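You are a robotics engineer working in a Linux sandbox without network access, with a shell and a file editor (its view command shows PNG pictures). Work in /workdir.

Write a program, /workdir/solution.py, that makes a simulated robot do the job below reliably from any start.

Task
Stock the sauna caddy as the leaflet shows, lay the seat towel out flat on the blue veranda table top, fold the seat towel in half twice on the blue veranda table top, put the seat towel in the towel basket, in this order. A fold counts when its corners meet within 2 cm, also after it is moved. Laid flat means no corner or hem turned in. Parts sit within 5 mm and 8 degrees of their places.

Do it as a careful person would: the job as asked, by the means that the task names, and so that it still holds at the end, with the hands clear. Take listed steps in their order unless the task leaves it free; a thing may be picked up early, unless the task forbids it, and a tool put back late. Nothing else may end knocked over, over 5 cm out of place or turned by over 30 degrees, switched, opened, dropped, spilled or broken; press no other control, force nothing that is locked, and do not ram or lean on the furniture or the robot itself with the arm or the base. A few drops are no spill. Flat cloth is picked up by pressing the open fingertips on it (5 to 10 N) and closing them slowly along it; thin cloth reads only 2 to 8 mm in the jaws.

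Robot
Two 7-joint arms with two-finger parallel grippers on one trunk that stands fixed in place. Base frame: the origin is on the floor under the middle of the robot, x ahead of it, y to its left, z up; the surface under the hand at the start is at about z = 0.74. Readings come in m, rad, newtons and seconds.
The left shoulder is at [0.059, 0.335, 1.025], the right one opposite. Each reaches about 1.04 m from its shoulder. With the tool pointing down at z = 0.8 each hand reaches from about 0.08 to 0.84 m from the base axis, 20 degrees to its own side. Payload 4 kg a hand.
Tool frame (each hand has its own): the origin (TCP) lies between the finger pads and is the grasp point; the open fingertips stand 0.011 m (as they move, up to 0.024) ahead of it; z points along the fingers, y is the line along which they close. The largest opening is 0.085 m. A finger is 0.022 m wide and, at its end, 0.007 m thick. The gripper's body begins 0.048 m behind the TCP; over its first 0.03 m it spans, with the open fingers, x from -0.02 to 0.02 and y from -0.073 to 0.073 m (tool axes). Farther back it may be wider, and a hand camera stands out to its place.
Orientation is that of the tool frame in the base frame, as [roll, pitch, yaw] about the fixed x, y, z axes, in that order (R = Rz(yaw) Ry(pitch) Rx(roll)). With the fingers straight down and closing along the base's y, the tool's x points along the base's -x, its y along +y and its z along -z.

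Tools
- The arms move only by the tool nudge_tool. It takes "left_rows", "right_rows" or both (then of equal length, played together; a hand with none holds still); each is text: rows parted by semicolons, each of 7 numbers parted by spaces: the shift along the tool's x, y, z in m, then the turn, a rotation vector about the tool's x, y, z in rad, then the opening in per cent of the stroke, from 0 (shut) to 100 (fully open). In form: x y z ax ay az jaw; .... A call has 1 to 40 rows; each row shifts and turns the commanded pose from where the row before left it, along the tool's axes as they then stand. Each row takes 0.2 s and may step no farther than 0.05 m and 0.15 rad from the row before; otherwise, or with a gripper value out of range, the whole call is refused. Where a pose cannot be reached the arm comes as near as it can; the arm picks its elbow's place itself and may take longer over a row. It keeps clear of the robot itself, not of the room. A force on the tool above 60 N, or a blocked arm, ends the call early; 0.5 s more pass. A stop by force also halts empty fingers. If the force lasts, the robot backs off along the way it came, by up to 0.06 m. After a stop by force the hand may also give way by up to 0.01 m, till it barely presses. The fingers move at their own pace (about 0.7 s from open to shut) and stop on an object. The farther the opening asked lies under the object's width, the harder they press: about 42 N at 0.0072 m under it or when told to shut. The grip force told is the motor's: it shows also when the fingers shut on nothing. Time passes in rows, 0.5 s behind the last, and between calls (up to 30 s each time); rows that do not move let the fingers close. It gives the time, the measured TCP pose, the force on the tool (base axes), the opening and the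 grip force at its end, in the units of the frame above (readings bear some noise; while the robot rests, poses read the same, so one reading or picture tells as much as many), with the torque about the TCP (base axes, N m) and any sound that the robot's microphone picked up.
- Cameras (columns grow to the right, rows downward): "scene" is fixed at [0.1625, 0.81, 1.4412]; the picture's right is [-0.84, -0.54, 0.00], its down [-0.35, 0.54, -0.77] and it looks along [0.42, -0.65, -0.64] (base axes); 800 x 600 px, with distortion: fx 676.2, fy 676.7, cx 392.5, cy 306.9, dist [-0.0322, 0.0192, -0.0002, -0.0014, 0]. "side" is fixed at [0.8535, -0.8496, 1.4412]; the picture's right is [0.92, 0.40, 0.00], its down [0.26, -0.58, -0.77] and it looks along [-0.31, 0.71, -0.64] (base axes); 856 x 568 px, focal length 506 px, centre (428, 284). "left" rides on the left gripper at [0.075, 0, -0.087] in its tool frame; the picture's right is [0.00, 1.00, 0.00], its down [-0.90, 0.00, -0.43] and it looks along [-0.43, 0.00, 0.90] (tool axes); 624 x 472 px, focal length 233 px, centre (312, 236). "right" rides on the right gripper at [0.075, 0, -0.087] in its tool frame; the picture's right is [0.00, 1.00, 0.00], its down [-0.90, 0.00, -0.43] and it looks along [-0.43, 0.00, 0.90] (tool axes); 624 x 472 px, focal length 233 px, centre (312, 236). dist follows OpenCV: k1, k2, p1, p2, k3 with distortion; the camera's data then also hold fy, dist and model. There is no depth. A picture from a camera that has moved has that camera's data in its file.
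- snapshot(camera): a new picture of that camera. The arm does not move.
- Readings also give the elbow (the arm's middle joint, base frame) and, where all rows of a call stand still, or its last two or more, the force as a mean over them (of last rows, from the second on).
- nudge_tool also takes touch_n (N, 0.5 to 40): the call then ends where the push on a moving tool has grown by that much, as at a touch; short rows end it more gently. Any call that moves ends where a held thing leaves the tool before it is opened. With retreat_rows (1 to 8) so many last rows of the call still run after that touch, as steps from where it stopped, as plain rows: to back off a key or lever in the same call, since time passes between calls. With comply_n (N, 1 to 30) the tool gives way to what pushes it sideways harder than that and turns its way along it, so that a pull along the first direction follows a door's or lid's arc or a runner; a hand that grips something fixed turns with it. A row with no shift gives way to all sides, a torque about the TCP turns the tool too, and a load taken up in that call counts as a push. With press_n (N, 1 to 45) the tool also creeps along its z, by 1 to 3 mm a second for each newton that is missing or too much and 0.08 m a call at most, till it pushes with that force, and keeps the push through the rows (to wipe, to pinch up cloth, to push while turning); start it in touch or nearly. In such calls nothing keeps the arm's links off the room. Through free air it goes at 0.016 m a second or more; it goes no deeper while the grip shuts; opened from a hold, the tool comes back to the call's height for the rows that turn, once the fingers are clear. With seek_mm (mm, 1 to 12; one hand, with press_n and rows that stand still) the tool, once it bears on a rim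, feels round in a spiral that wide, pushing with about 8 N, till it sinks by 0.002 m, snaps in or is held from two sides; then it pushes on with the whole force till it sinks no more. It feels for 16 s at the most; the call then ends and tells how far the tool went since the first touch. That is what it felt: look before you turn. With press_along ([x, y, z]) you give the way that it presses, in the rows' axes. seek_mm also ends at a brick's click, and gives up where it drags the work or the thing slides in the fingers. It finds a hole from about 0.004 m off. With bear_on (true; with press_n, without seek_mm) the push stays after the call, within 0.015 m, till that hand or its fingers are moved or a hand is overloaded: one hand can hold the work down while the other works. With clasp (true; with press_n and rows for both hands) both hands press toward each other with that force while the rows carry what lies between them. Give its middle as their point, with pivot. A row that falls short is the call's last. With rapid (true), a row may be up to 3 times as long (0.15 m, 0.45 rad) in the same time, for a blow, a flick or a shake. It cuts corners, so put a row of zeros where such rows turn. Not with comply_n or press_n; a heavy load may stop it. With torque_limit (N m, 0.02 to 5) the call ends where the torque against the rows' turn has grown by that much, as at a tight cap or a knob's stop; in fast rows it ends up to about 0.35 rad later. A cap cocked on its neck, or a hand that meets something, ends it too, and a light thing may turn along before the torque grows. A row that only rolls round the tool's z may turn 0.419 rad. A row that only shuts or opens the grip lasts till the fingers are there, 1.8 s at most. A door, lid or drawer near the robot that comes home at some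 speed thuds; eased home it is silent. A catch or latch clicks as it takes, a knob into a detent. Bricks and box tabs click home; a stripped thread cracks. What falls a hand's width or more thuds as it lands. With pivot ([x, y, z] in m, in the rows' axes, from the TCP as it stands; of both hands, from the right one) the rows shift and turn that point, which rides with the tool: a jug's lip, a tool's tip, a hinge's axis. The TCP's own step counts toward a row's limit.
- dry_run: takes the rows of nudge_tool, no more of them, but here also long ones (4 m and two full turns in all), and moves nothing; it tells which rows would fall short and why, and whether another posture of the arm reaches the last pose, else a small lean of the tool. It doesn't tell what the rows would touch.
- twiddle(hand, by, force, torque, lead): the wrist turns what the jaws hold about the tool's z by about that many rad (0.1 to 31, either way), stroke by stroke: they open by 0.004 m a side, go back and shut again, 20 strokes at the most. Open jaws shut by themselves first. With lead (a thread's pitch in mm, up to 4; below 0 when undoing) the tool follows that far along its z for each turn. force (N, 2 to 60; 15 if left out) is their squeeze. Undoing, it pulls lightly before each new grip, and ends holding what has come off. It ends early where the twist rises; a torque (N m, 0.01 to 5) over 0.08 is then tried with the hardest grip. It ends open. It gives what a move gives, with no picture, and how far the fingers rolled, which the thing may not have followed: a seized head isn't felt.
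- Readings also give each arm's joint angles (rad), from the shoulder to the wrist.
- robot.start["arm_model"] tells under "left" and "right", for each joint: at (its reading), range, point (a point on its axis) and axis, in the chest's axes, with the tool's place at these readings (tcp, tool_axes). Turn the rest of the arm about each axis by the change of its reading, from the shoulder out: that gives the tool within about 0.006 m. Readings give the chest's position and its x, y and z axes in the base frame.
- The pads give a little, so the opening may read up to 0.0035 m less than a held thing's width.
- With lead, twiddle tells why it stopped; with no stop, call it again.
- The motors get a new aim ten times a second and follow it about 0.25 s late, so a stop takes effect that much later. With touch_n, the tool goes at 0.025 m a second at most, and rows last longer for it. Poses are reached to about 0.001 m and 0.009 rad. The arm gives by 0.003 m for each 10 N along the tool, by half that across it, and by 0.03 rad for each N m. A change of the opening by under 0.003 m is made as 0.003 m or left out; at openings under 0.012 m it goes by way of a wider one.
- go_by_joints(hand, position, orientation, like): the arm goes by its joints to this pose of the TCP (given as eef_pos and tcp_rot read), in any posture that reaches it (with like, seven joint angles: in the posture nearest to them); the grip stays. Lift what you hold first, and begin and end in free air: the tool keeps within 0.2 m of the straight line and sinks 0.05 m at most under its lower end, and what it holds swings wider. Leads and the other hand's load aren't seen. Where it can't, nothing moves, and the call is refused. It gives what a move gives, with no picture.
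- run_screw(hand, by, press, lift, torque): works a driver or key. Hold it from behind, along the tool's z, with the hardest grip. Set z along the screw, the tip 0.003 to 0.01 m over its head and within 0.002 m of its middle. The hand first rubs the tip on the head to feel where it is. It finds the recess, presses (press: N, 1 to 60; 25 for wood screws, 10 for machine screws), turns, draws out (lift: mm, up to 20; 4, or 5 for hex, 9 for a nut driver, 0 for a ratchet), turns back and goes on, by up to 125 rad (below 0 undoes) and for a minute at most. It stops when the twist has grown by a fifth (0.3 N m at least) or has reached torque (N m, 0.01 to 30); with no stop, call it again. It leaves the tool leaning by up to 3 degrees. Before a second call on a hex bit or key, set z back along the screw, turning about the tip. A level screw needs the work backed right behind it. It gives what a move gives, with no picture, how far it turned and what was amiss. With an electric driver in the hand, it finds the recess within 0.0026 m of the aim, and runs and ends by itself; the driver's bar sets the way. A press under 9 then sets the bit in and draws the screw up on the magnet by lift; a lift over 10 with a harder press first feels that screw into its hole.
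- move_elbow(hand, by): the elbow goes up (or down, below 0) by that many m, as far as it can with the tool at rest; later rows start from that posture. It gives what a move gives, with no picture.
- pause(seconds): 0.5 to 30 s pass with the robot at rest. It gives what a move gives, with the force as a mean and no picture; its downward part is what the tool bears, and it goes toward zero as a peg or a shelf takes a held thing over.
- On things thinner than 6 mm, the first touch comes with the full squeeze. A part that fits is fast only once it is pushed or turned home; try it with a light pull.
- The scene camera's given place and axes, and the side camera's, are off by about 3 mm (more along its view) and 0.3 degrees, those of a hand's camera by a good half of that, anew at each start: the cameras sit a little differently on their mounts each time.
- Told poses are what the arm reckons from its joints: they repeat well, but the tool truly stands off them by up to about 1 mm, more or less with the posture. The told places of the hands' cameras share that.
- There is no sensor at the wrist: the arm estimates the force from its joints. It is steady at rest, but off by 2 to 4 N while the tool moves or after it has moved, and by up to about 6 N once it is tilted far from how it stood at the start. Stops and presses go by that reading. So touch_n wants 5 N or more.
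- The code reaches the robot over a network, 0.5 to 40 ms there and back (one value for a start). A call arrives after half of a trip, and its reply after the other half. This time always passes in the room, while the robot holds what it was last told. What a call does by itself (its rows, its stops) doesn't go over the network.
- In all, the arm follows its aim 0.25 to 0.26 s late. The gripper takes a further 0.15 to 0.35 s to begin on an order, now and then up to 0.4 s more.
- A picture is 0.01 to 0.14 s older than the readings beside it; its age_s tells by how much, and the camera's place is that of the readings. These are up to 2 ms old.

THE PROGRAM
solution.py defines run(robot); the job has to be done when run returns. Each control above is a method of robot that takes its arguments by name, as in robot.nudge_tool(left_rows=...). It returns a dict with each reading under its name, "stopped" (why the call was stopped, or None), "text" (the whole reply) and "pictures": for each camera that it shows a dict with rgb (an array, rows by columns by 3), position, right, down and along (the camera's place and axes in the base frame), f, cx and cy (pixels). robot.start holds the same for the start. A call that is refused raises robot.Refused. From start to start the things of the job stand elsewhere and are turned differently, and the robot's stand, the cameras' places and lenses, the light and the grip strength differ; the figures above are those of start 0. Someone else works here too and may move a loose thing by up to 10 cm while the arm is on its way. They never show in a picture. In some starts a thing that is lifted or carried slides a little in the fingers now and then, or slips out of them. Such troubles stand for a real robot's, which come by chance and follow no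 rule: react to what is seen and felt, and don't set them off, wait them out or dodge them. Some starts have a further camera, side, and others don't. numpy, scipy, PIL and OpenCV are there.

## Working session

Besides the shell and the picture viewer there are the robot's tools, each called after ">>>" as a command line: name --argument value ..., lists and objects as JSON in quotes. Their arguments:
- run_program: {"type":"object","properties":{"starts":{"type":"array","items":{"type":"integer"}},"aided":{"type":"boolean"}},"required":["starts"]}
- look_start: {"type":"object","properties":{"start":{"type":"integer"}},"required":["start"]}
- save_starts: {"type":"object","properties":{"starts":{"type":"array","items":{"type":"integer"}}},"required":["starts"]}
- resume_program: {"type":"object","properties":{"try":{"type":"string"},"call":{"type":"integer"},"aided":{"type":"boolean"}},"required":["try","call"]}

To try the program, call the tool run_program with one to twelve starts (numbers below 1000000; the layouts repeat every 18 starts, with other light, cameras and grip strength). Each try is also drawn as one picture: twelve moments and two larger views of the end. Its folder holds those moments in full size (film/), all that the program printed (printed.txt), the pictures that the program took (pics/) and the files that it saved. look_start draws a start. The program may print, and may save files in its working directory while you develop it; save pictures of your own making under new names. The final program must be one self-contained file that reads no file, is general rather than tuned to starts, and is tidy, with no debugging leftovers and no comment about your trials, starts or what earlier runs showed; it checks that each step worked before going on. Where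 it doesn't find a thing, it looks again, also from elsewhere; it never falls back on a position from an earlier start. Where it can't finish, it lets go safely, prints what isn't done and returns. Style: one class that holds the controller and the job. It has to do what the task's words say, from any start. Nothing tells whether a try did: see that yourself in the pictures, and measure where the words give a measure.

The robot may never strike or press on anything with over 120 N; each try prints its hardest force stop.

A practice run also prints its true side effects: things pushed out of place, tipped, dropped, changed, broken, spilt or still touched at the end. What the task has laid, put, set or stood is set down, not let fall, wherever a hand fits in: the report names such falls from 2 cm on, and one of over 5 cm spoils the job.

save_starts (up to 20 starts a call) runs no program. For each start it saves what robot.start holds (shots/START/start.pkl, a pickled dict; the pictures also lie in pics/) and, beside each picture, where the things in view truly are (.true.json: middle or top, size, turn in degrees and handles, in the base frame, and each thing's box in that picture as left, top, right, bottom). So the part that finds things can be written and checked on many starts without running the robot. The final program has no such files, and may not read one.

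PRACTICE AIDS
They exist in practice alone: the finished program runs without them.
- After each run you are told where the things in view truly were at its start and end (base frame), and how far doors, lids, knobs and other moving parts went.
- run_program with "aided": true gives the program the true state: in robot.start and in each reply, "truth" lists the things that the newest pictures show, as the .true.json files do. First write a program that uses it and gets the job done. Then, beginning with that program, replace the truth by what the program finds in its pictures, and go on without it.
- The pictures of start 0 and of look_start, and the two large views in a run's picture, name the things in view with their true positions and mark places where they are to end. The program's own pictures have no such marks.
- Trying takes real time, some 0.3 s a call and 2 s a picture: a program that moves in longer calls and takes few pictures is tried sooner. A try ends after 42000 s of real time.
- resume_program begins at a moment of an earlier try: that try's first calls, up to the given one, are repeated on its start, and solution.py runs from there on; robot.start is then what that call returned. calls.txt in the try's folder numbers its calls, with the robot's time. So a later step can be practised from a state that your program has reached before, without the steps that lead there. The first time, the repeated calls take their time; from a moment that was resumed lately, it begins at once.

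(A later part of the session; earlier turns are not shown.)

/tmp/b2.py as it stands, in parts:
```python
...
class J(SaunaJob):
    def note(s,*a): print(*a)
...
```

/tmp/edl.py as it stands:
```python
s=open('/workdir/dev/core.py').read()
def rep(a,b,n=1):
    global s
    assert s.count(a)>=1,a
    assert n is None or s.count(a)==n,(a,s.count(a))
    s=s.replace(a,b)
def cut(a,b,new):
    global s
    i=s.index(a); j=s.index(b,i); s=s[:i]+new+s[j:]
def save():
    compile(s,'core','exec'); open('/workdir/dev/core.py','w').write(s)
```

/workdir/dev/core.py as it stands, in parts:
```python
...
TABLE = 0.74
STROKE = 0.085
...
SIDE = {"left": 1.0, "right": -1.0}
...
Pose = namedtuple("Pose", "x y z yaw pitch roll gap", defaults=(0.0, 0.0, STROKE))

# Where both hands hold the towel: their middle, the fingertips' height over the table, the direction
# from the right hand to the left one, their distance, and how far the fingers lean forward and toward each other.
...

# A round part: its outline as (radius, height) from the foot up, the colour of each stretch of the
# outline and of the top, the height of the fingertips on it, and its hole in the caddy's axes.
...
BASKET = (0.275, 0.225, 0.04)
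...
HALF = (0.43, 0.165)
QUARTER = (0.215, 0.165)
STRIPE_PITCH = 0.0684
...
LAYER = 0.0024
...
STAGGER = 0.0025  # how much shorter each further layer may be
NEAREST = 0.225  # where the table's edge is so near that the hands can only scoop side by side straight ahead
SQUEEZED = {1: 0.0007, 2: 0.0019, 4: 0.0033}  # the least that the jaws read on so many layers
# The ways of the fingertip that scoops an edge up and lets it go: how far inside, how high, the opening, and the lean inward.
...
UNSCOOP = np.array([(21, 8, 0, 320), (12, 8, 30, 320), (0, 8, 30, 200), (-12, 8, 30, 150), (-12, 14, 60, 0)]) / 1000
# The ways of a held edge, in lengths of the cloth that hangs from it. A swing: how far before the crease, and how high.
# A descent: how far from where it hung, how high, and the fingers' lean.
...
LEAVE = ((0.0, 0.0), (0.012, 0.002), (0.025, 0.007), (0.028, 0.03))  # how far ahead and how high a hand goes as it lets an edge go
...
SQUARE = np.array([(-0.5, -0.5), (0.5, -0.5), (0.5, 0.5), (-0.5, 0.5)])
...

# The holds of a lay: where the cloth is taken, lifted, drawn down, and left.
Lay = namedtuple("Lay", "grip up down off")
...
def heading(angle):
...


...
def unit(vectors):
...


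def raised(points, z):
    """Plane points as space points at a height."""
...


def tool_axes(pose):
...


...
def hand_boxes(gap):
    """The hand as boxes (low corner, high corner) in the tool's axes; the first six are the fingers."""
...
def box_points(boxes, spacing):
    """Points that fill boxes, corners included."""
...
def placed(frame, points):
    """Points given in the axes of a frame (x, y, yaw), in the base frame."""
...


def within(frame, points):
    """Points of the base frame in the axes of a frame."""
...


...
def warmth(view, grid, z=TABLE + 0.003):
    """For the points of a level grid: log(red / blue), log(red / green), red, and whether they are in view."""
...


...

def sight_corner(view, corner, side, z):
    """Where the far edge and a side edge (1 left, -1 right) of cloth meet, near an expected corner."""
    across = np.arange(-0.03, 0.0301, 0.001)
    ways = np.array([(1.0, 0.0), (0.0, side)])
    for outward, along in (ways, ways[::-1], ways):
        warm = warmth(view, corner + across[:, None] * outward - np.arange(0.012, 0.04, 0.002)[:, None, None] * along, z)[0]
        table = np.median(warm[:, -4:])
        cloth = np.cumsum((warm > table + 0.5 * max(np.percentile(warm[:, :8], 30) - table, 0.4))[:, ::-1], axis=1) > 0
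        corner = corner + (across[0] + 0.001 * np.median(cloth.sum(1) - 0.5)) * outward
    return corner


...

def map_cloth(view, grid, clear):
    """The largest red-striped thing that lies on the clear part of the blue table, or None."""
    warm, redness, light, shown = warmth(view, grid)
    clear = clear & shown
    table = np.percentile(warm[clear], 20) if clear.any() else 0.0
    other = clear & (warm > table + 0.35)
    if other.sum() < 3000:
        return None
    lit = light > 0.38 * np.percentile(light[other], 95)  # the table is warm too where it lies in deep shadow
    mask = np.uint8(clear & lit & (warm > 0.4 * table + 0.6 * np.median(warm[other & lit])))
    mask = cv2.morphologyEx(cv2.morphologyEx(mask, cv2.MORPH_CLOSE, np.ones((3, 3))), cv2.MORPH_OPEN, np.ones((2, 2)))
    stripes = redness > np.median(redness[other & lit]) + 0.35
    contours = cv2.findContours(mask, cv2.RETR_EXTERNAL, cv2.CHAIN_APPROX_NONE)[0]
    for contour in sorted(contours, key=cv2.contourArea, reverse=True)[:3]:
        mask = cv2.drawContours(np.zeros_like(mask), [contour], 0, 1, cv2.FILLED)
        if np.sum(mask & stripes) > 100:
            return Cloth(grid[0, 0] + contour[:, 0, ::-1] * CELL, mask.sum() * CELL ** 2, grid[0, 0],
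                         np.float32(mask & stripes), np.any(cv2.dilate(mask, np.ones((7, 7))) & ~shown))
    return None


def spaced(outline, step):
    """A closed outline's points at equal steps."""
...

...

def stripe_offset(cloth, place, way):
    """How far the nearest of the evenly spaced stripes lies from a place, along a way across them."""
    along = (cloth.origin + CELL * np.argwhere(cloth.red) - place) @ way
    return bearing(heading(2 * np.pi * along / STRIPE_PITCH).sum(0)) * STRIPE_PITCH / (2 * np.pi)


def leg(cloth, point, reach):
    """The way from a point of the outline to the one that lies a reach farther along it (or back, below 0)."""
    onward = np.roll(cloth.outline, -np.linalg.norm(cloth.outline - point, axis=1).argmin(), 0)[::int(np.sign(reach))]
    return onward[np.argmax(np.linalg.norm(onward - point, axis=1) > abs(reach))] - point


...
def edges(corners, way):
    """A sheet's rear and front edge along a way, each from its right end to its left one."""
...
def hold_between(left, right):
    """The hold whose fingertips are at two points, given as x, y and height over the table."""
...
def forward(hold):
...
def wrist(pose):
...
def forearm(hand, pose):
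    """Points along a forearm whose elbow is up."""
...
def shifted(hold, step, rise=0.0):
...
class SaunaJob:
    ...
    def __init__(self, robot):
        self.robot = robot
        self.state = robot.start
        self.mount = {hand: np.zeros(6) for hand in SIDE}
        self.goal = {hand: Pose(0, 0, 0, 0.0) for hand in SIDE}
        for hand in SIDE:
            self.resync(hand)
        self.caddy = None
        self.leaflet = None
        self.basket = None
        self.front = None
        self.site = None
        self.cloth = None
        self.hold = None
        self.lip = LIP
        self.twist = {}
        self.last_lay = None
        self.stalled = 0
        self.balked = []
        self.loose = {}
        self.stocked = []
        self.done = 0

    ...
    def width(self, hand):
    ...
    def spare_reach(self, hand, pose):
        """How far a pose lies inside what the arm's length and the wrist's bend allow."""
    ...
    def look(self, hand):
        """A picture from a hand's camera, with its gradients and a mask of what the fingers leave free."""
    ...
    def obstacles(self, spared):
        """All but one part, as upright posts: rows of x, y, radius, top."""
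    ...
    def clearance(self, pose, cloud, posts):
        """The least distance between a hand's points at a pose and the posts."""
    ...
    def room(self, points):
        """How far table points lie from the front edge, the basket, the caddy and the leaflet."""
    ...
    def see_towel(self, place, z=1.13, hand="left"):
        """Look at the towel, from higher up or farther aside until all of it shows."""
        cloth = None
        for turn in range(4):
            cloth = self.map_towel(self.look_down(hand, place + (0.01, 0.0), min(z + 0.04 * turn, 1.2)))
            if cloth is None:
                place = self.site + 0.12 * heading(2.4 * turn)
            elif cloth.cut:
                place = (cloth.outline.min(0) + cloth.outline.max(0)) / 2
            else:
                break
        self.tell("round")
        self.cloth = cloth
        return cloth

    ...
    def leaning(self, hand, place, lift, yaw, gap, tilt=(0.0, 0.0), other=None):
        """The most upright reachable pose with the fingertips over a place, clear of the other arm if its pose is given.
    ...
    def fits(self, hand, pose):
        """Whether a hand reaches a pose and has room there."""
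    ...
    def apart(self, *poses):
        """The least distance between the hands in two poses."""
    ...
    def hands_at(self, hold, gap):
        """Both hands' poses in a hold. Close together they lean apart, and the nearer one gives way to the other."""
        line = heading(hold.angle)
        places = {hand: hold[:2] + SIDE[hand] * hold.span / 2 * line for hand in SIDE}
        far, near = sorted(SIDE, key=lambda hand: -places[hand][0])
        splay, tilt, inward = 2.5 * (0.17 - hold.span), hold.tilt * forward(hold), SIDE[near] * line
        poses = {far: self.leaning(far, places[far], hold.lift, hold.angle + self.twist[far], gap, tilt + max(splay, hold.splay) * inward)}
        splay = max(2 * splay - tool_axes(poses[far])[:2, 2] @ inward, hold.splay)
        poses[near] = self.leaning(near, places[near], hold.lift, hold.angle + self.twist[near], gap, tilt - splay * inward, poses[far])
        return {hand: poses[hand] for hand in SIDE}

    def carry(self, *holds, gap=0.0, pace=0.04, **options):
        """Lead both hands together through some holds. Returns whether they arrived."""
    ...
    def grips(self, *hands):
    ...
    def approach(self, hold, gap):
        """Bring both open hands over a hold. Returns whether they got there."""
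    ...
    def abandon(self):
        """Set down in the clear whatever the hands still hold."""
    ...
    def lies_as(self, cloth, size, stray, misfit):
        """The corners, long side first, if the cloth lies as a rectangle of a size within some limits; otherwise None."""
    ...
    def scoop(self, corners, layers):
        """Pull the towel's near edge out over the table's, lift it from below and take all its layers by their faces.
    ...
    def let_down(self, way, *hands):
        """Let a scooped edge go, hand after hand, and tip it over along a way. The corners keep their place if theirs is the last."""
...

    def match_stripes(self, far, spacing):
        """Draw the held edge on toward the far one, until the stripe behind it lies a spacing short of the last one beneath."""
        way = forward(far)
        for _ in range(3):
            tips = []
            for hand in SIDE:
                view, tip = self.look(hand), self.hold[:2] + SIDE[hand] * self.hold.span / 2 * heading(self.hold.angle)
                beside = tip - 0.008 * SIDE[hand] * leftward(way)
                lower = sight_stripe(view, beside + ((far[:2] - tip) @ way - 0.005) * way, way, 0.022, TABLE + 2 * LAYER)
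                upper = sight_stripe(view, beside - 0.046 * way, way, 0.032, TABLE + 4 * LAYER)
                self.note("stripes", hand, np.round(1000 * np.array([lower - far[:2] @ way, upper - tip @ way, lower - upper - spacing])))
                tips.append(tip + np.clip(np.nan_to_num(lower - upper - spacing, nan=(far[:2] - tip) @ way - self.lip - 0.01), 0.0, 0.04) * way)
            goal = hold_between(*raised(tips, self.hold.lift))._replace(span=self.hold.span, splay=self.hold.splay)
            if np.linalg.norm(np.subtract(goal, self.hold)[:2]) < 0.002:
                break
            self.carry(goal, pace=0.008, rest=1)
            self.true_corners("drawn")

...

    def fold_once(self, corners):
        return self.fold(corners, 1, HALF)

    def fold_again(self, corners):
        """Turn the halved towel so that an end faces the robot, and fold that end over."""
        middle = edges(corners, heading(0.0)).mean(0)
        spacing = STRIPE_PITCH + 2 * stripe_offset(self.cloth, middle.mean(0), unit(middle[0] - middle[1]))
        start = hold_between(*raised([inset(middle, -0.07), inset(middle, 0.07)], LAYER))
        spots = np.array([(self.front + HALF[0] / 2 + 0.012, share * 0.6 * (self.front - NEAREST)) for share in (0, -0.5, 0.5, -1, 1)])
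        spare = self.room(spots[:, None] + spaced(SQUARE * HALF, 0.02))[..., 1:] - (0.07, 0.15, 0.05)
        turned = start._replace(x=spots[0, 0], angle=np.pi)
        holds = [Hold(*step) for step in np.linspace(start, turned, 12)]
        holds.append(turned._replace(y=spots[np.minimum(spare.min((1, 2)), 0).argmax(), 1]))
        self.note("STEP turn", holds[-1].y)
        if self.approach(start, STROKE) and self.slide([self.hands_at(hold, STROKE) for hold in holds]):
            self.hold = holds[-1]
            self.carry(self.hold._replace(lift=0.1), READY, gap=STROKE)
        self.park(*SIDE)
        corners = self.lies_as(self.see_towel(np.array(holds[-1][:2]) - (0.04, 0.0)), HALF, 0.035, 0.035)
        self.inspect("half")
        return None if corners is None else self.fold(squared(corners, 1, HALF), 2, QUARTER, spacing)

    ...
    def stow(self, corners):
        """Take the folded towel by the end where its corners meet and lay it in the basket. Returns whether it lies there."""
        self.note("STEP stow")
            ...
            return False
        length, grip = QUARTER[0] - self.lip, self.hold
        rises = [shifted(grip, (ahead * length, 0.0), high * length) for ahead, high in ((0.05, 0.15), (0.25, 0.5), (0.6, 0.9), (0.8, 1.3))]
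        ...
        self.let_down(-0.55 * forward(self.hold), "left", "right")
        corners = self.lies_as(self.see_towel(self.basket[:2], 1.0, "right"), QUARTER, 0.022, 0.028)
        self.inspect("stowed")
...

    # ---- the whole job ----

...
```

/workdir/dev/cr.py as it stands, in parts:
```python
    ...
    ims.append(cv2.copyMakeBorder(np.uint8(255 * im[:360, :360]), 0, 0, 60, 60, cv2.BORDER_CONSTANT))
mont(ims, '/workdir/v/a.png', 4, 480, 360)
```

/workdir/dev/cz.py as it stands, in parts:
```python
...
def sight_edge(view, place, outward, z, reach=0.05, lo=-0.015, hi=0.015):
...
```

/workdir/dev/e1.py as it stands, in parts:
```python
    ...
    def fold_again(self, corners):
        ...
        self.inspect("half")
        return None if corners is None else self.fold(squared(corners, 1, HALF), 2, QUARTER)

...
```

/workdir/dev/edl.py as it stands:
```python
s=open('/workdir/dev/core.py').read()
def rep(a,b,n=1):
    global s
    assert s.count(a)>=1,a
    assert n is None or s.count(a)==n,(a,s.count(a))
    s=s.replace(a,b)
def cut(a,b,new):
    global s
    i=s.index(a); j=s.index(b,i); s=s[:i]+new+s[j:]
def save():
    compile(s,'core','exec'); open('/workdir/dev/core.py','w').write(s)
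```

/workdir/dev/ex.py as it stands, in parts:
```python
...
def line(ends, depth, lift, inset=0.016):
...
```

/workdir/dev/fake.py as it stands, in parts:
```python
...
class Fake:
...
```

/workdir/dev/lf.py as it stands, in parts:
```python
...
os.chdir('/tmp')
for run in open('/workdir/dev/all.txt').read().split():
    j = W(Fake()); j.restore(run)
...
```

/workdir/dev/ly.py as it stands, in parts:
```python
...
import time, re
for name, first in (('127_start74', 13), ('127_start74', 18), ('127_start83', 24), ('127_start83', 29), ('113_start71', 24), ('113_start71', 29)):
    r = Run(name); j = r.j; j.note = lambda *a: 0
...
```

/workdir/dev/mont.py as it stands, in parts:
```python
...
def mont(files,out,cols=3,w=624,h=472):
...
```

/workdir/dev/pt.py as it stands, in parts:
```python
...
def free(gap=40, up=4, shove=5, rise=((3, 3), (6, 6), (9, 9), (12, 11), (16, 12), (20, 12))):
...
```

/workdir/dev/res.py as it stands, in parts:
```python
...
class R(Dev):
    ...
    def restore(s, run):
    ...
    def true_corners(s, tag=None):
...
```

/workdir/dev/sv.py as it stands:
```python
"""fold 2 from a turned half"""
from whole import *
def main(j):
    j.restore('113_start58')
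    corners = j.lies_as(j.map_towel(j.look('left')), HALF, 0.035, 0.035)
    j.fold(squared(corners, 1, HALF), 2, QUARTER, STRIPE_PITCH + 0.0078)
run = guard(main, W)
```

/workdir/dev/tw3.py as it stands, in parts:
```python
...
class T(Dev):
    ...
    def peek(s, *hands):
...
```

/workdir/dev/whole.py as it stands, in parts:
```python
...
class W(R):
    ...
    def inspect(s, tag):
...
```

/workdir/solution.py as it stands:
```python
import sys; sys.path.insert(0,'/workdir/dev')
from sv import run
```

```bash
cd /workdir/dev && cat > t.py <<'EOF'
from fake import *
from whole import W
os.chdir('/tmp'); ims=[]
for run in open('/workdir/dev/all.txt').read().split() + ['113_start71']:
    j=W(Fake())
    try: j.restore(run)
    except Exception as e: print(run, e); continue
    im=np.full((300,420,3),255,np.uint8); P=lambda p: np.int32(np.c_[210-300*p[:,1], 290-300*(p[:,0]-j.front)])
    for fr,size,c in ((j.basket,BASKET[:2],(0,120,200)),(j.caddy,CADDY_SIZE,(0,150,0)),(np.r_[placed(j.leaflet,(.09,0)),j.leaflet[2]],(.18,.42),(0,0,0)),(np.r_[j.site,0],TOWEL[::-1],(200,200,200)),(np.r_[j.front+.227,0,0],HALF,(0,0,255))):
        cv2.polylines(im,[P(placed(fr,SQUARE*size))],True,c,1)
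    cv2.line(im,(0,290),(420,290),(255,0,0)); cv2.putText(im,f'{run[-2:]} L{int(run[-2:])%18} f{j.front:.3f}',(4,16),0,.55,(0,0,0),1); ims.append(im)
    print(int(run[-2:])%18, round(j.front,3), 'leaflet corner', np.round(placed(j.leaflet,(0,-.21))-(j.front,0),3), np.round(placed(j.leaflet,(0,.21))-(j.front,0),3), 'basket max y', placed(j.basket,SQUARE*BASKET[:2])[:,1].max().round(3), 'caddy min y', placed(j.caddy,SQUARE*CADDY_SIZE)[:,1].min().round(3), 'site', j.site)
mont(ims,'/workdir/v/a.png',4,420,300)
EOF
python3 t.py
```

```text
0 0.373 leaflet corner [0.442 0.109] [0.451 0.529] basket max y -0.305 caddy min y 0.307 site [0.59 0.  ]
1 0.322 leaflet corner [ 0.489 -0.04 ] [0.477 0.38 ] basket max y -0.322 caddy min y 0.215 site [ 0.535 -0.06 ]
2 0.223 leaflet corner [0.452 0.078] [0.444 0.498] basket max y -0.284 caddy min y 0.333 site [0.445 0.01 ]
3 0.274 leaflet corner [0.492 0.28 ] [0.422 0.694] basket max y -0.163 caddy min y 0.43 site [0.495 0.13 ]
4 0.274 leaflet corner [0.483 0.176] [0.469 0.596] basket max y -0.231 caddy min y 0.336 site [0.5   0.045]
5 0.322 leaflet corner [0.475 0.023] [0.457 0.442] basket max y -0.23 caddy min y 0.314 site [0.54  0.035]
6 0.226 leaflet corner [0.45  0.205] [0.447 0.625] basket max y -0.247 caddy min y 0.375 site [0.45 0.04]
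7 0.226 leaflet corner [0.476 0.089] [0.441 0.508] basket max y -0.267 caddy min y 0.323 site [0.465 0.025]
8 0.277 leaflet corner [0.413 0.078] [0.466 0.495] basket max y -0.278 caddy min y 0.353 site [0.48  0.015]
9 0.331 leaflet corner [0.477 0.118] [0.467 0.538] basket max y -0.226 caddy min y 0.298 site [0.57 0.03]
10 0.271 leaflet corner [0.448 0.178] [0.461 0.598] basket max y -0.177 caddy min y 0.459 site [0.49  0.115]
11 0.274 leaflet corner [0.444 0.023] [0.48  0.441] basket max y -0.27 caddy min y 0.356 site [0.495 0.025]
12 0.226 leaflet corner [0.459 0.15 ] [0.445 0.57 ] basket max y -0.251 caddy min y 0.293 site [0.445 0.015]
13 0.277 leaflet corner [0.468 0.053] [0.437 0.472] basket max y -0.277 caddy min y 0.237 site [ 0.5   -0.025]
14 0.274 leaflet corner [0.472 0.23 ] [0.456 0.65 ] basket max y -0.172 caddy min y 0.406 site [0.5  0.11]
15 0.373 leaflet corner [0.398 0.026] [0.435 0.444] basket max y -0.273 caddy min y 0.273 site [ 0.565 -0.005]
16 0.226 leaflet corner [0.438 0.057] [0.45  0.477] basket max y -0.285 caddy min y 0.387 site [0.445 0.01 ]
113_start71 list index out of range
```

View /workdir/v/a.png

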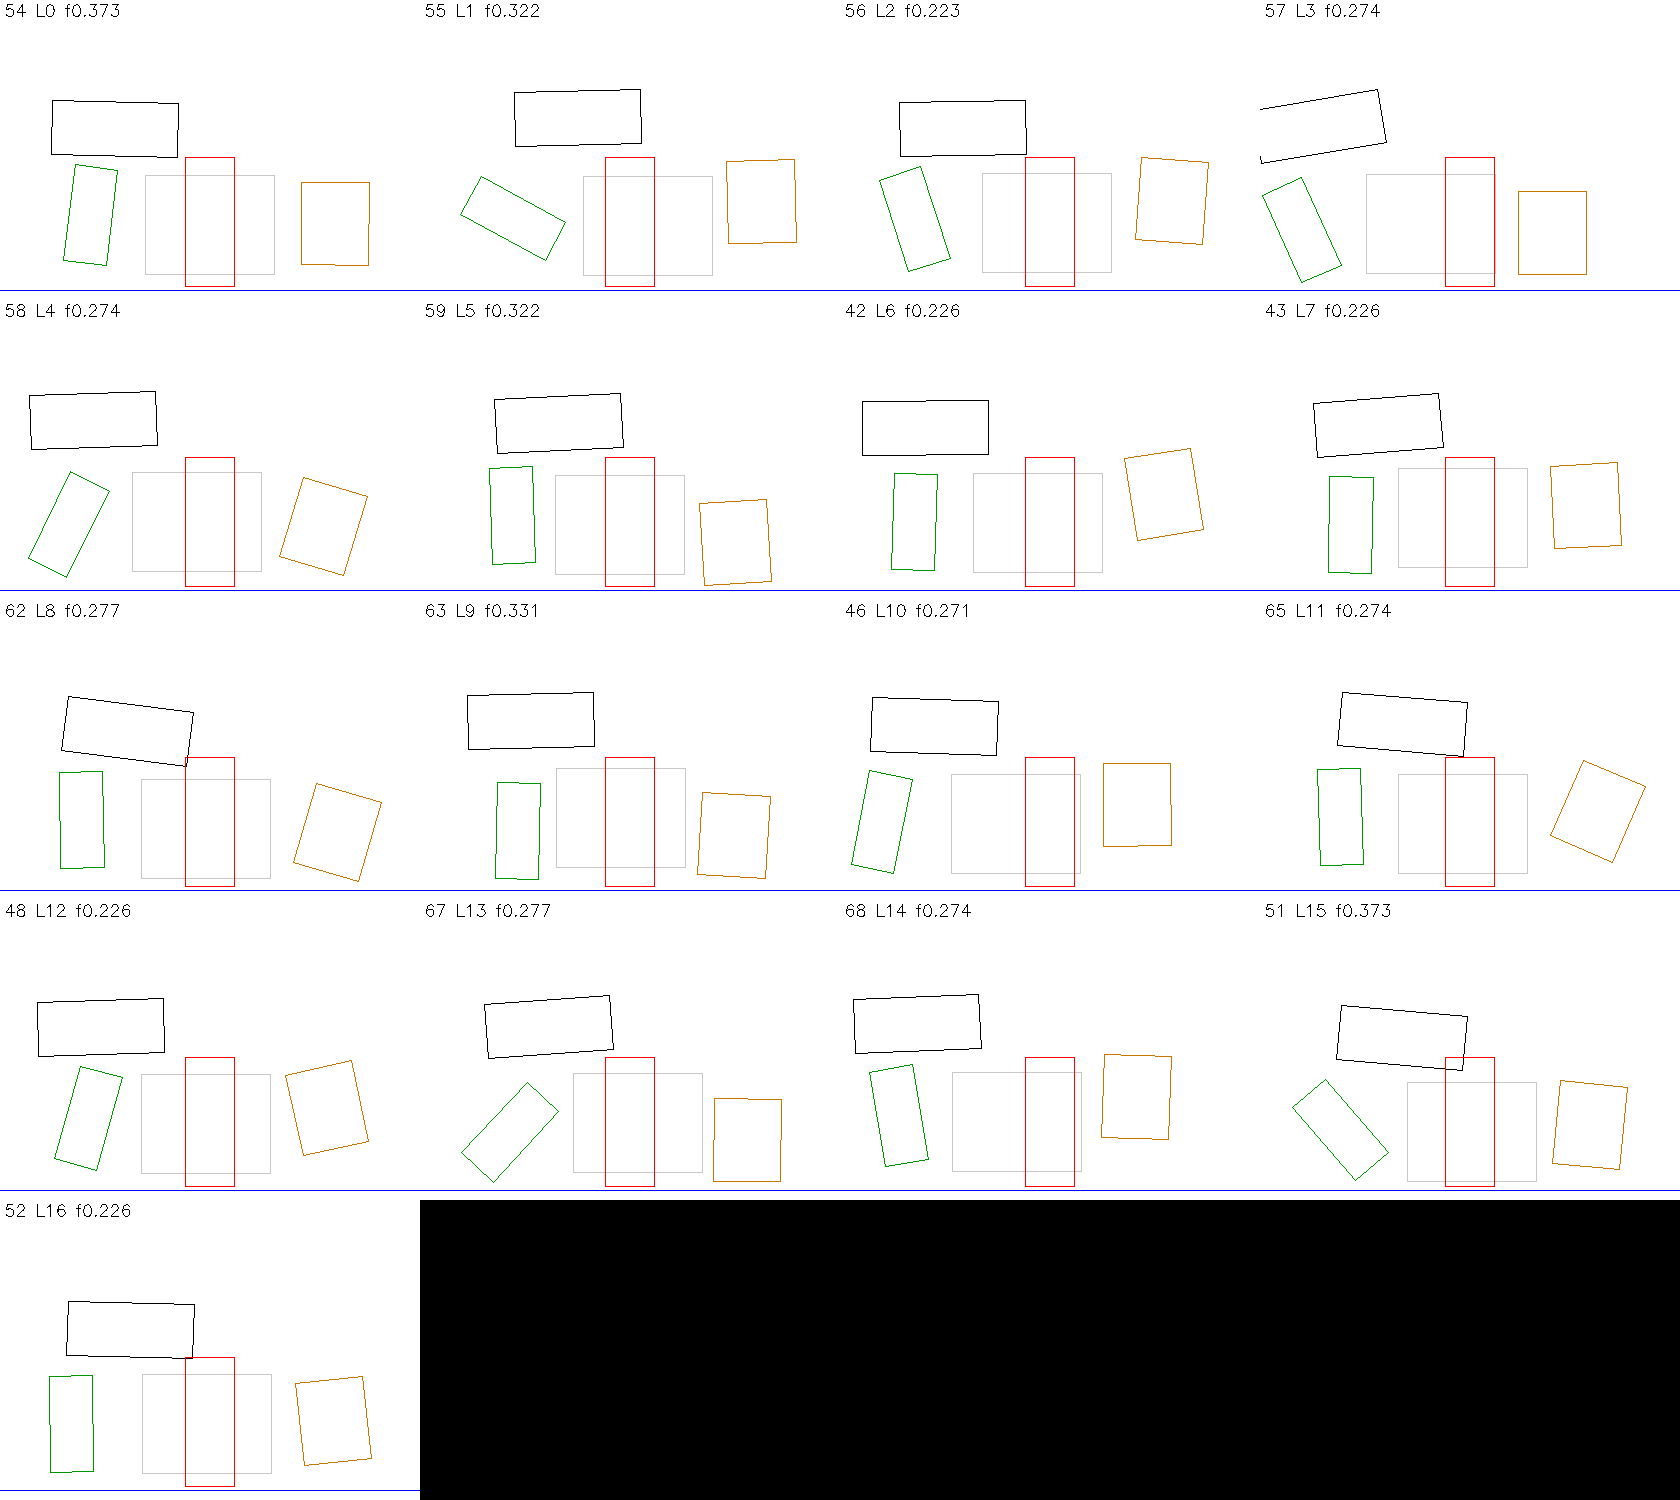

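```bash
cd /workdir/dev && cat > e_.py <<'EOF'
from edl import *
rep("spacing = STRIPE_PITCH + 2 * stripe_offset(", "spacing = STRIPE_PITCH + STAGGER + 2 * stripe_offset(")
cut("        spots = np.array([(self.front + HALF[0]", "        if self.approach(start, STROKE)", '''        play = 0.035 + 0.6 * (self.front - NEAREST)
        spots = np.array([(self.front + HALF[0] / 2 + 0.01, share * play) for share in (0, -0.5, 0.5, -1, 1)])
        spare = self.room(spots[:, None] + spaced(SQUARE * HALF, 0.005))[..., 1:] - (0.07, 0.15, 0.04)
        spot = spots[np.minimum(spare.min((1, 2)), 0).argmax()]
        holds = [shifted(start, (spot - start[:2]) * (share, share ** 2))._replace(angle=start.angle + share * (np.pi - start.angle))
                 for share in np.linspace(0, 1, 12)]
        self.note("STEP turn", holds[-1].y)
''')
rep("self.see_towel(np.array(holds[-1][:2]) - (0.04, 0.0))", "self.see_towel(spot - (0.04, 0.0))")
cut("        corners = self.lies_as(self.see_towel(self.basket[:2], 1.0, \"right\")", "    # ---- the whole job", '''        cloth = self.see_towel(self.basket[:2], 1.0, "right")
        self.inspect("stowed")
        folded = self.lies_as(cloth, QUARTER, 0.03, 0.04) is not None
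        self.note("inside", cloth and np.round(1000 * np.percentile(within(self.basket, cloth.outline), (0, 100), axis=0)).tolist())
        return folded and bool(np.all(np.abs(within(self.basket, cloth.outline)) < np.add(BASKET[:2], 0.02) / 2))

''')
rep("length, grip = QUARTER[0] - self.lip, self.hold", "length, grip = QUARTER[0] - self.lip - 0.01, self.hold")
save()
EOF
python3 e_.py; cat > ft.py <<'EOF'
"""fake run of the folds"""
from fake import *
from whole import W
import core
os.chdir('/tmp')
for run in sys.argv[1:]:
    j=W(Fake()); j.restore(run); seen=[]
    j.true_corners=lambda *a:0; j.peek=lambda *a:0; j.see_towel=lambda p,*a:seen.append(p); j.inspect=lambda t:0; j.follow_basket=lambda:0; j.look=lambda h:None; core.sight_corner=lambda v,c,*a:c
    core.sight_stripe=lambda *a:np.nan; core.stripe_offset=lambda *a:0.0
    f=round(j.front,3)
    shapes=iter([lambda y:np.array([f+.2325,y])+SQUARE*(.165,.43), lambda y:np.array([f+.227,y])+SQUARE*HALF, lambda y:np.array([f+.3075,y])+SQUARE*QUARTER, lambda y:np.array([f+.16,0])+SQUARE*QUARTER, lambda y:None])
    j.lies_as=lambda *a:next(shapes)(seen[-1][1])
    mv=j.move; L=[]
    def move(paths,**k):
        g=dict(j.goal); r=mv(paths,**k)
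        for leg in zip(*paths.values()):
            n=dict(g,**dict(zip(paths,leg)))
            for t in (.5,1):
                P=[Pose(*(np.array(g[h])*(1-t)+t*np.array(n[h]))) for h in SIDE]
                L.append((j.apart(*P),min(cdist([wrist(P[0])],forearm('right',P[1])).min(),cdist([wrist(P[1])],forearm('left',P[0])).min()),min(j.spare_reach(h,p) for h,p in zip(SIDE,P)),-max(np.linalg.norm(tool_axes(p)[:2,2]) for p in P),min(j.clearance(p,box_points(hand_boxes(p.gap),.015),j.obstacles(None)) if p.z<.85 and p.x>f+.07 else 1 for p in P)))
            g=n
        return r
    j.move=move; c=j.site+SQUARE*(0.33,0.43); out=[]; leans=[]; j.note=lambda *a: a[0]=='lean' and leans.append(a[1])
    for step in (j.fold_once,j.fold_again,j.stow):
        L.clear(); c=step(c); out+=[np.round(1000*np.min(L,0)).astype(int)]
    print(run,'L%d'%(int(run[-2:])%18),f,'y',round(seen[1][1],3),leans,*out)
EOF
time (cat all.txt | xargs -n 9 -P 2 python3 ft.py)
```

```text
113_start63 L9 0.331 y 0.0 [1.0, 1.0] [ 142  310   12 -554   -3] [  27  137   12 -497   25] [  27  170   12 -550    5]
093_start46 L10 0.271 y 0.0 [1.0, 1.0] [  95  207  -10 -626   21] [  27  156   12 -516   14] [  27  173   12 -496    5]
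113_start65 L11 0.274 y -0.064 [1.0, 0.0] [ 111  225    3 -626   44] [  17  147   12 -341    8] [  27  173   12 -819    5]
093_start48 L12 0.226 y 0.0 [1.0, 0.75] [  92  179    3 -626   12] [  23  178   12 -489   16] [  20  173   12 -515    5]
113_start67 L13 0.277 y -0.066 [1.0, 1.0] [ 111  225    5 -626   11] [  17  147   12 -532   11] [  27  173   12 -506    6]
113_start68 L14 0.274 y 0.0 [1.0, 1.0] [  95  207   -9 -626   21] [  27  155   13 -515   20] [  27  173   12 -562    5]
093_start51 L15 0.373 y -0.124 [1.0, 0.5] [ 166  370   14 -479   31] [  27  116   12 -491    9] [  27  170   12 -771    5]
093_start52 L16 0.226 y -0.036 [1.0, 0.0] [  91  179    4 -626   25] [  18  154   12 -341    7] [  20  173   12 -530    5]
113_start54 L0 0.373 y -0.062 [1.0, 1.0] [ 166  370   14 -477   26] [  27  116   12 -588   29] [  27  170   12 -778    3]
113_start55 L1 0.322 y -0.047 [1.0, 1.0] [ 128  271    5 -566   24] [  27  125   13 -533   30] [  27  170   12 -842    0]
113_start56 L2 0.223 y -0.034 [1.0, 0.5] [  91  179    2 -626   27] [  18  154   12 -355    8] [  20  173   12 -670    5]
113_start57 L3 0.274 y 0.0 [1.0, 1.0] [  95  207   -9 -626   12] [  27  155   13 -515   40] [  27  173   12 -369    6]
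113_start58 L4 0.274 y 0.0 [1.0, 1.0] [ 111  225   -1 -626   43] [  27  155   13 -515   34] [  27  173   12 -638    6]
113_start59 L5 0.322 y -0.047 [1.0, 1.0] [ 137  297    7 -567   10] [  27  125   13 -533   19] [  27  170   12 -470    5]
093_start42 L6 0.226 y 0.0 [1.0, 0.75] [  91  181   -2 -626   25] [  23  178   12 -489   16] [  20  173   12 -598    5]
093_start43 L7 0.226 y -0.018 [1.0, 1.0] [  98  179    0 -626   20] [  21  173   12 -572    9] [  20  173   12 -577    5]
113_start62 L8 0.277 y -0.066 [1.0, 0.5] [ 112  231    4 -626   23] [  17  147   12 -355    9] [  27  173   12 -691    6]
real	1m52.357s
user	2m55.944s
sys	0m27.894s
```

```bash
cd /workdir && echo "[dict(FROM='113_start58', DO='flat once again stow')]" > dev/variants.txt && echo 0 > dev/count.txt && printf "import sys; sys.path.insert(0,'/workdir/dev')\nfrom j2 import run\n" > solution.py && python3 -c "import solution"
```

```text
(no output)
```

>>> resume_program --try "113_start58" --call 213 --aided true

```text
start 58: the program ran to its end; ended at 589 s after 148 calls; force stops 0; side effects: none; picture: runs/138_start58/film.png
truly, at the start (base frame, m): sauna caddy middle [0.492, 0.472, 0.751], turned 64.0 degrees; brown scent bottle middle [0.674, 0.213, 0.785], turned 88.0 degrees; green scent bottle middle [0.622, 0.141, 0.785], turned -108.0 degrees; grey scent bottle middle [0.534, 0.16, 0.785], turned 113.0 degrees; foot balm pot middle [0.396, 0.123, 0.766], turned 169.0 degrees; round yellow soap middle [0.348, 0.047, 0.758], turned -174.0 degrees; round bath brush middle [0.362, 0.207, 0.773], turned -112.0 degrees; berry cordial can middle [0.523, 0.257, 0.786], turned -95.0 degrees; berry cordial can middle [0.642, 0.049, 0.786], turned -125.0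 degrees; seat towel middle [0.446, -0.065, 0.759], its own corners [[0.456, 0.04, 0.741], [0.511, -0.108, 0.741], [0.392, -0.18, 0.742], [0.347, -0.013, 0.756]], 27% lying open; blue veranda table top top [0.62, 0.0, 0.74], turned -90.0 degrees; towel basket top [0.488, -0.379, 0.745], turned -107.0 degrees; towel basket middle [0.488, -0.379, 0.76], turned -107.0 degrees; sauna caddy leaflet middle [0.845, 0.383, 0.873], turned -89.0 degrees
truly, at the end (base frame, m): sauna caddy middle [0.492, 0.472, 0.751], turned 64.0 degrees; brown scent bottle middle [0.438, 0.459, 0.793], turned 57.0 degrees; green scent bottle middle [0.467, 0.523, 0.793], turned -4.0 degrees; grey scent bottle middle [0.506, 0.426, 0.793], turned 113.0 degrees; foot balm pot middle [0.537, 0.488, 0.774], turned 168.0 degrees; round yellow soap middle [0.576, 0.392, 0.766], turned -174.0 degrees; round bath brush middle [0.606, 0.454, 0.781], turned -112.0 degrees; berry cordial can middle [0.369, 0.492, 0.794], turned -94.0 degrees; berry cordial can middle [0.399, 0.556, 0.794], turned 167.0 degrees; seat towel middle [0.49, -0.383, 0.749], its own corners [[0.38, -0.434, 0.755], [0.36, -0.418, 0.753], [0.359, -0.421, 0.746], [0.384, -0.432, 0.756]], 27% lying open; blue veranda table top top [0.62, 0.0, 0.74], turned -90.0 degrees; towel basket top [0.488, -0.379, 0.745], turned -107.0 degrees; towel basket middle [0.488, -0.379, 0.76], turned -107.0 degrees
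```

```bash
cd /workdir && tail -n +12 runs/138_start58/log.txt | grep -v -e " AT " -e "T round" | cut -d']' -f2- | cut -c1-160
```

```text
 STEP fold 1 None
 seen [[323.0, 298.0], [340.0, -133.0], [667.0, -129.0], [655.0, 300.0]]
 level left -0.0009
 level right -0.0009
 C pulled [[261, 293, 0], [261, -132, -3], [594, -139, 0], [596, 286, 0]] 0.749
 scooped [0.0016, 0.0016] None
 C scooped [[291, 282, 41], [285, -119, 37], [592, -140, 0], [596, 286, 0]] 0.782
 aim [[261.0, 298.0], [261.0, -134.0], [587.0, -143.0], [592.0, 286.0]] [ 0.5689  0.0721  0.0114  1.559   0.3903 -0.55    0.3   ]
 C over [[513, 291, 88], [510, -141, 103], [593, -140, 0], [596, 286, 0]] 0.846
 slip [[5.0, 1.0], [8.0, -2.0]]
 lean 1.0 [0.0016, 0.0016] [ 0.5724  0.0684  0.0114  1.566   0.3903 -0.55    0.3   ]
 C down [[578, 284, 16], [583, -147, 28], [600, -139, 0], [595, 285, 0]] 0.773
 C let right [[578, 284, 16], [591, -146, 2], [600, -140, 0], [595, 285, 0]] 0.773
 C let left [[592, 282, 2], [591, -146, 2], [600, -140, 0], [595, 285, 0]] 0.76
 HOME left [-0.897, 0.682, -1.887, 1.536, 0.67, 1.794, 2.04]
 C half [[592, 282, 2], [591, -146, 2], [600, -140, 0], [595, 285, 0]] 0.76
 == half [ 5. 11.]
 sheet [ 2.  1. 12. -2.] stray 11.4 area 1.019
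 STEP turn 0.0
 level left 0.0002
 level right 0.0002
 sheet [11.  2.  4. -1.] stray 9.1 area 1.026
 C half [[283, 78, 1], [716, 73, 3], [711, 82, 0], [284, 78, 0]] 0.759
 == half [ 1. 11.]
 STEP fold 2 0.08238153801297222
 seen [[288.0, -82.0], [718.0, -82.0], [717.0, 83.0], [287.0, 83.0]]
 level left -0.0028
 level right -0.0039
 C pulled [[258, 80, 1], [692, 71, 3], [688, 80, 0], [262, 79, 0]] 0.758
 scooped [0.0023, 0.0029] None
 C scooped [[284, 80, 38], [691, 70, 3], [686, 79, 0], [284, 76, 34]] 0.788
 aim [[258.0, -82.0], [689.0, -82.0], [689.0, 83.0], [259.0, 83.0]] [ 0.665   0.      0.0138  1.5708  0.1292 -0.55    0.3   ]
 C over [[566, 85, 125], [691, 71, 3], [686, 79, 0], [565, 80, 123]] 0.881
 slip [[3.0, -4.0], [4.0, -7.0]]
 C landed [[638, 81, 32], [693, 73, 3], [689, 81, 1], [637, 75, 30]] 0.787
 stripes left [ -3. -54.  22.]
 stripes right [ -1. -49.  19.]
 C drawn [[661, 81, 34], [708, 75, 3], [703, 83, 1], [660, 76, 31]] 0.788
 stripes left [ 12. -54.  15.]
 stripes right [ 15. -45.  12.]
 C drawn [[676, 80, 33], [722, 73, 4], [718, 82, 2], [675, 76, 30]] 0.788
 stripes left [ -8. -56. -18.]
 stripes right [-10. -47. -23.]
 lean 1.0 [0.0023, 0.0029] [ 0.6726 -0.0053  0.0138  1.5304  0.1292 -0.55    0.3   ]
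 C down [[681, 80, 30], [722, 73, 5], [718, 81, 3], [679, 76, 29]] 0.786
 C let right [[681, 83, 30], [722, 73, 5], [718, 81, 2], [679, 78, 29]] 0.778
 C let left [[703, 82, 10], [722, 74, 4], [718, 82, 1], [696, 77, 16]] 0.761
 HOME right [-0.974, 0.49, -1.672, 1.524, 0.49, 1.66, 2.278]
 C quarter [[703, 82, 10], [722, 74, 4], [718, 82, 1], [696, 77, 16]] 0.761
 == quarter 28
 sheet [8. 2. 8. 6.] stray 6.8 area 1.081
 STEP stow
 basket now [ 1. -1. -1.] 0.87
 level right -0.0004
 C moved [[335, -83, 9], [317, -74, 4], [321, -82, 0], [341, -78, 15]] 0.761
 == moved 26
 sheet [13.  9.  8.  1.] stray 4.4 area 1.098
 seen [[324.0, -82.0], [539.0, -82.0], [539.0, 83.0], [324.0, 83.0]]
 level left -0.0069
 level right -0.0049
 C pulled [[267, -84, 7], [249, -74, 2], [253, -82, -4], [275, -79, 15]] 0.761
 scooped [0.0044, 0.0065] None
 C scooped [[286, -81, 37], [287, -73, 25], [289, -80, 16], [288, -77, 37]] 0.781
 C hung [[573, -489, 264], [572, -482, 252], [569, -488, 243], [576, -486, 263]] 1.016
 C down [[393, -437, 37], [395, -429, 26], [395, -435, 17], [395, -433, 38]] 0.782
 C let left [[393, -436, 37], [396, -429, 25], [396, -435, 17], [396, -433, 38]] 0.78
 C let right [[380, -434, 14], [360, -418, 12], [359, -421, 5], [384, -432, 15]] 0.761
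 C stowed [[380, -434, 14], [360, -418, 12], [359, -421, 5], [384, -432, 15]] 0.761
 == stowed 29
 sheet [14.  7. 13.  3.] stray 7.6 area 1.109
 inside [[-109.0, -86.0], [124.0, 89.0]]
 STOWED True
```

```bash
cd /workdir/dev && cp core.py core_138.py && cat > e_.py <<'EOF'
from edl import *
cut("def sight_corner(", "def map_cloth(", '''def sight_edge(view, end, outward, along, z):
    """The end of a cloth's edge, which runs up to it along a way, moved outward or inward to where that edge shows."""
    across = np.arange(-0.035, 0.0351, 0.001)
    warm = warmth(view, end + across[:, None] * outward - np.arange(0.012, 0.04, 0.002)[:, None, None] * along, z)[0]
    table = np.median(warm[:, -4:])
    cloth = np.cumsum((warm > table + 0.5 * max(np.percentile(warm[:, :8], 30) - table, 0.4))[:, ::-1], axis=1) > 0
    return end + (across[0] + 0.001 * np.median(cloth.sum(1) - 0.5)) * outward


def sight_corner(view, corner, aside, z):
    """Where a cloth's far edge meets the edge that faces a way aside, near an expected corner."""
    ways = np.array([heading(0.0), aside])
    for outward, along in (ways, ways[::-1], ways):
        corner = sight_edge(view, corner, outward, along, z)
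    return corner


''')
cut("def stripe_offset(", "def leg(", "")
rep("        self.cloth = None\n", ""); rep("        self.cloth = cloth\n", "")
rep('''        spacing = STRIPE_PITCH + STAGGER + 2 * stripe_offset(self.cloth, middle.mean(0), unit(middle[0] - middle[1]))
''', "")
rep("2, QUARTER, spacing)", "2, QUARTER)")
cut("# Where both hands hold the towel", "# A round part", '''# Where both hands hold the towel: their middle, the fingertips' height over the table, the direction from the right hand
# to the left one, their distance, how far the fingers lean forward and toward each other, and how much higher the left is.
Hold = namedtuple("Hold", "x y lift angle span tilt splay cant", defaults=(0.0, 0.0, 0.0))

''')
cut("        poses = {far: self.leaning(far, places[far], hold.lift", "        return {hand: poses[hand] for hand in SIDE}", '''        spots = {hand: (places[hand], hold.lift + SIDE[hand] * hold.cant / 2, hold.angle + self.twist[hand], gap) for hand in SIDE}
        poses = {far: self.leaning(far, *spots[far], tilt + max(splay, hold.splay) * inward)}
        splay = max(2 * splay - tool_axes(poses[far])[:2, 2] @ inward, hold.splay)
        poses[near] = self.leaning(near, *spots[near], tilt - splay * inward, poses[far])
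''')
cut("# The ways of a held edge", "DESCENT", '''# The ways of a held edge, in lengths of the cloth that hangs from it. Up and down in a fold: how far past the crease, and how high.
# A descent: how far from where it hung, how high, and the fingers' lean.
UPSWING = ((-0.8, 0.33), (-0.61, 0.57), (-0.35, 0.76), (-0.05, 0.86), (0.25, 0.88))
DOWNSWING = ((0.48, 0.74), (0.68, 0.56), (0.85, 0.33), (0.97, 0.12), (1.01, 0.02))
''')
cut("    def match_stripes(", "    def fold_once(", '''    def swung(self, flap, past, high):
        """The hold of a flap whose edge is some share of its free length past the crease and over the table."""
        tips = (flap.near + flap.far) / 2 + past * flap.free[:, None] * unit(flap.far - flap.near)
        hold = hold_between(*raised(tips, 0.009 + flap.layers * LAYER + high * flap.free.mean()))
        return hold._replace(span=flap.span, splay=0.3, cant=high * (flap.free[0] - flap.free[1]))

    def set_crease(self, flap):
        """Raise or lower each end of the upright flap until half of the sheet is seen lying on the table. Returns the flap."""
        for _ in range(3):
            far, creases, z = [], [], TABLE + flap.layers * LAYER
            for hand, corner, middle in zip(SIDE, flap.far, (flap.near + flap.far) / 2):
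                view, aside = self.look(hand), np.array([0.0, SIDE[hand]])
                far.append(sight_corner(view, corner, aside, z))
                creases.append(sight_edge(view, middle, heading(np.pi), aside, z + 0.01))
            slip = far - flap.far
            slip[:, 1] = slip[0, 1] - 0.002 if flap.layers > 1 else slip[:, 1].mean() - 0.002  # a crease stands too high to be sighted
            spare = (np.subtract(far, creases) - (flap.far - flap.near) / 2)[:, 0] - BULGE[flap.layers]
            self.true_corners("over")
            self.note("slip", np.round(1000 * slip).tolist(), "spare", np.round(1000 * spare, 1), "free", np.round(1000 * flap.free))
            flap = flap._replace(near=flap.near + slip * (1, 0), far=flap.far + slip, free=flap.free + np.clip(1.2 * spare, -0.02, 0.02))
            if np.abs(spare).max() < 0.002 or not self.carry(self.swung(flap, *UPSWING[-1]), pace=0.01, rest=2):
                break
        return flap

    def fold(self, corners, layers, size):
        """Bring the near edge, drawn taut, over onto the far one. Returns the corners of the folded towel, or None."""
        self.note("STEP fold", layers)
        corners = self.scoop(corners, layers)
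        if corners is None:
            return None
        near, far = edges(corners, heading(0.0))[:, ::-1]
        flap = Flap(near, far, np.linalg.norm(far - near, axis=1) / 2 - self.lip - 0.005, 1.05 * self.hold.span, layers)
        self.note("aim", np.round(1000 * corners).tolist(), np.round(self.swung(flap, 1, 0), 4))
        if not self.carry(*(self.swung(flap, *step) for step in UPSWING), pace=0.03, rest=2):
            return self.abandon()
        flap = self.set_crease(flap)
        for lean in (1.0, 0.75, 0.5, 0.25, 0.0):
            end = self.swung(flap, DOWNSWING[-1][0], 0.0)._replace(tilt=-0.55 * lean, splay=0.15 + 0.15 * lean)
            if all(self.fits(hand, pose) for hand, pose in self.hands_at(shifted(end, (LEAVE[2][0], 0.0), LEAVE[2][1]), 0.022).items()):
                break
        holds = [self.swung(flap, past, high)._replace(tilt=past ** 3 * end.tilt, splay=end.splay) for past, high in DOWNSWING]
        if not self.carry(*holds, end, pace=0.02, rest=1):
            return self.abandon()
        held = self.grips(*SIDE)
        self.note("lean", lean, [self.width(hand) for hand in SIDE], np.round(self.hold, 4))
        self.true_corners("down")
        self.peek(*SIDE)
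        self.let_down(forward(end), "right", "left")
        cloth = self.see_towel((near + 3 * far).mean(0) / 4, 1.05)
        self.inspect("half" if layers == 1 else "quarter")
        return self.lies_as(cloth, size, 0.02, 0.024) if held else None

''')
rep('''# The holds of a lay''', '''# A sheet that is being folded. For the left and the right side: where its near corner lay, where its far corner lies, and
# the length from the fingers to the crease. Then the distance of the hands, and the number of layers.
Flap = namedtuple("Flap", "near far free span layers")

# The holds of a lay''')
rep("SQUEEZED = {", "BULGE = {1: 0.0, 2: 0.0}  # how far the foot of an upright flap of so many layers stands out behind its crease\nSQUEEZED = {")
save()
EOF
python3 e_.py; sed -i 's/, STRIPE_PITCH + 0.0078)/)/' sv.py; sed -i 's/core.sight_stripe=.*/core.sight_edge=lambda v,c,*a:c/' ft.py; python3 ft.py 113_start58 093_start52; cd ..; printf "import sys; sys.path.insert(0,'/workdir/dev')\nfrom sv import run\n" > solution.py && python3 -c "import solution"
```

```text
113_start58 L4 0.274 y 0.0 [1.0, 1.0] [ 111  225   -2 -641   43] [  27  155   12 -516   32] [  27  173   12 -638    6]
093_start52 L16 0.226 y -0.036 [1.0, 0.0] [  91  179    3 -641   25] [  18  154   12 -341    0] [  20  173   12 -530    5]
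```

>>> resume_program --try "130_start58" --call 266 --aided true

```text
start 58: the program ran to its end; ended at 501 s after 45 calls; force stops 0; side effects: none; picture: runs/139_start58/film.png
truly, at the start (base frame, m): sauna caddy middle [0.492, 0.472, 0.751], turned 64.0 degrees; brown scent bottle middle [0.674, 0.213, 0.785], turned 88.0 degrees; green scent bottle middle [0.622, 0.141, 0.785], turned -108.0 degrees; grey scent bottle middle [0.534, 0.16, 0.785], turned 113.0 degrees; foot balm pot middle [0.396, 0.123, 0.766], turned 169.0 degrees; round yellow soap middle [0.348, 0.047, 0.758], turned -174.0 degrees; round bath brush middle [0.362, 0.207, 0.773], turned -112.0 degrees; berry cordial can middle [0.523, 0.257, 0.786], turned -95.0 degrees; berry cordial can middle [0.642, 0.049, 0.786], turned -125.0 degrees; seat towel middle [0.446, -0.065, 0.759], its own corners [[0.456, 0.04, 0.741], [0.511, -0.108, 0.741], [0.392, -0.18, 0.742], [0.347, -0.013, 0.756]], 27% lying open; blue veranda table top top [0.62, 0.0, 0.74], turned -90.0 degrees; towel basket top [0.488, -0.379, 0.745], turned -107.0 degrees; towel basket middle [0.488, -0.379, 0.76], turned -107.0 degrees; sauna caddy leaflet middle [0.845, 0.383, 0.873], turned -89.0 degrees
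truly, at the end (base frame, m): sauna caddy middle [0.492, 0.472, 0.751], turned 64.0 degrees; brown scent bottle middle [0.438, 0.459, 0.793], turned 57.0 degrees; green scent bottle middle [0.467, 0.523, 0.793], turned -4.0 degrees; grey scent bottle middle [0.506, 0.426, 0.793], turned 113.0 degrees; foot balm pot middle [0.537, 0.488, 0.774], turned 168.0 degrees; round yellow soap middle [0.576, 0.392, 0.766], turned -174.0 degrees; round bath brush middle [0.606, 0.454, 0.781], turned -112.0 degrees; berry cordial can middle [0.369, 0.492, 0.794], turned -94.0 degrees; berry cordial can middle [0.399, 0.556, 0.794], turned 167.0 degrees; seat towel middle [0.602, 0.005, 0.744], its own corners [[0.723, 0.091, 0.747], [0.687, 0.084, 0.742], [0.691, 0.08, 0.741], [0.709, 0.086, 0.749]], 28% lying open; blue veranda table top top [0.62, 0.0, 0.74], turned -90.0 degrees; towel basket top [0.488, -0.379, 0.745], turned -107.0 degrees; towel basket middle [0.488, -0.379, 0.76], turned -107.0 degrees
```

```bash
cd /workdir && tail -n +12 runs/139_start58/log.txt | grep -v -e " AT " -e "T round" | cut -c1-160; cd dev;  python3 rd.py '139*' 4 480 5:16
```

```text
[12 v2 t469 r40] scooped [0.0023, 0.0031] None
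[13 v2 t469 r41] C scooped [[282, 82, 44], [687, 82, 6], [691, 78, 2], [284, 75, 34]] 0.787
[15 v4 t469 r42] aim [[259.0, -84.0], [689.0, -84.0], [688.0, 81.0], [259.0, 81.0]] [ 0.66   -0.0017  0.0138  1.5708  0.1292  0.      0.3    -0.    ]
[19 v6 t473 r64] C over [[521, 88, 202], [687, 82, 6], [691, 78, 2], [520, 79, 193]] 0.948
[19 v6 t473 r64] slip [[4.0, -3.0], [1.0, -3.0]] spare [11.5  5. ] free [186. 186.]
[23 v8 t475 r73] C over [[527, 87, 213], [687, 82, 6], [691, 78, 2], [526, 78, 204]] 0.956
[23 v8 t475 r73] slip [[0.0, 1.0], [0.0, 1.0]] spare [5.5 2.5] free [200. 192.]
[27 v10 t476 r81] C over [[529, 88, 218], [687, 82, 6], [691, 78, 2], [528, 80, 209]] 0.961
[27 v10 t476 r81] slip [[0.0, -0.0], [0.0, -0.0]] spare [ 3.5 -2.5] free [207. 196.]
[29 v10 t481 r104] lean 1.0 [0.0023, 0.0031] [ 0.6801 -0.0042  0.0138  1.4424  0.1292 -0.55    0.3     0.    ]
[30 v10 t481 r105] C down [[697, 87, 37], [687, 83, 1], [691, 78, 0], [693, 78, 30]] 0.786
[35 v12 t484 r121] C let right [[699, 92, 35], [687, 84, 2], [691, 80, 0], [695, 83, 28]] 0.782
[38 v12 t487 r131] C let left [[723, 91, 6], [687, 84, 1], [691, 80, 0], [709, 86, 8]] 0.758
[45 v15 t500 r140] C quarter [[723, 91, 6], [687, 84, 1], [691, 80, 0], [709, 86, 8]] 0.758
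[45 v15 t500 r140] == quarter 37
[45 v15 t500 r140] sheet [12. 11. 19.  1.] stray 13.5 area 1.121
```

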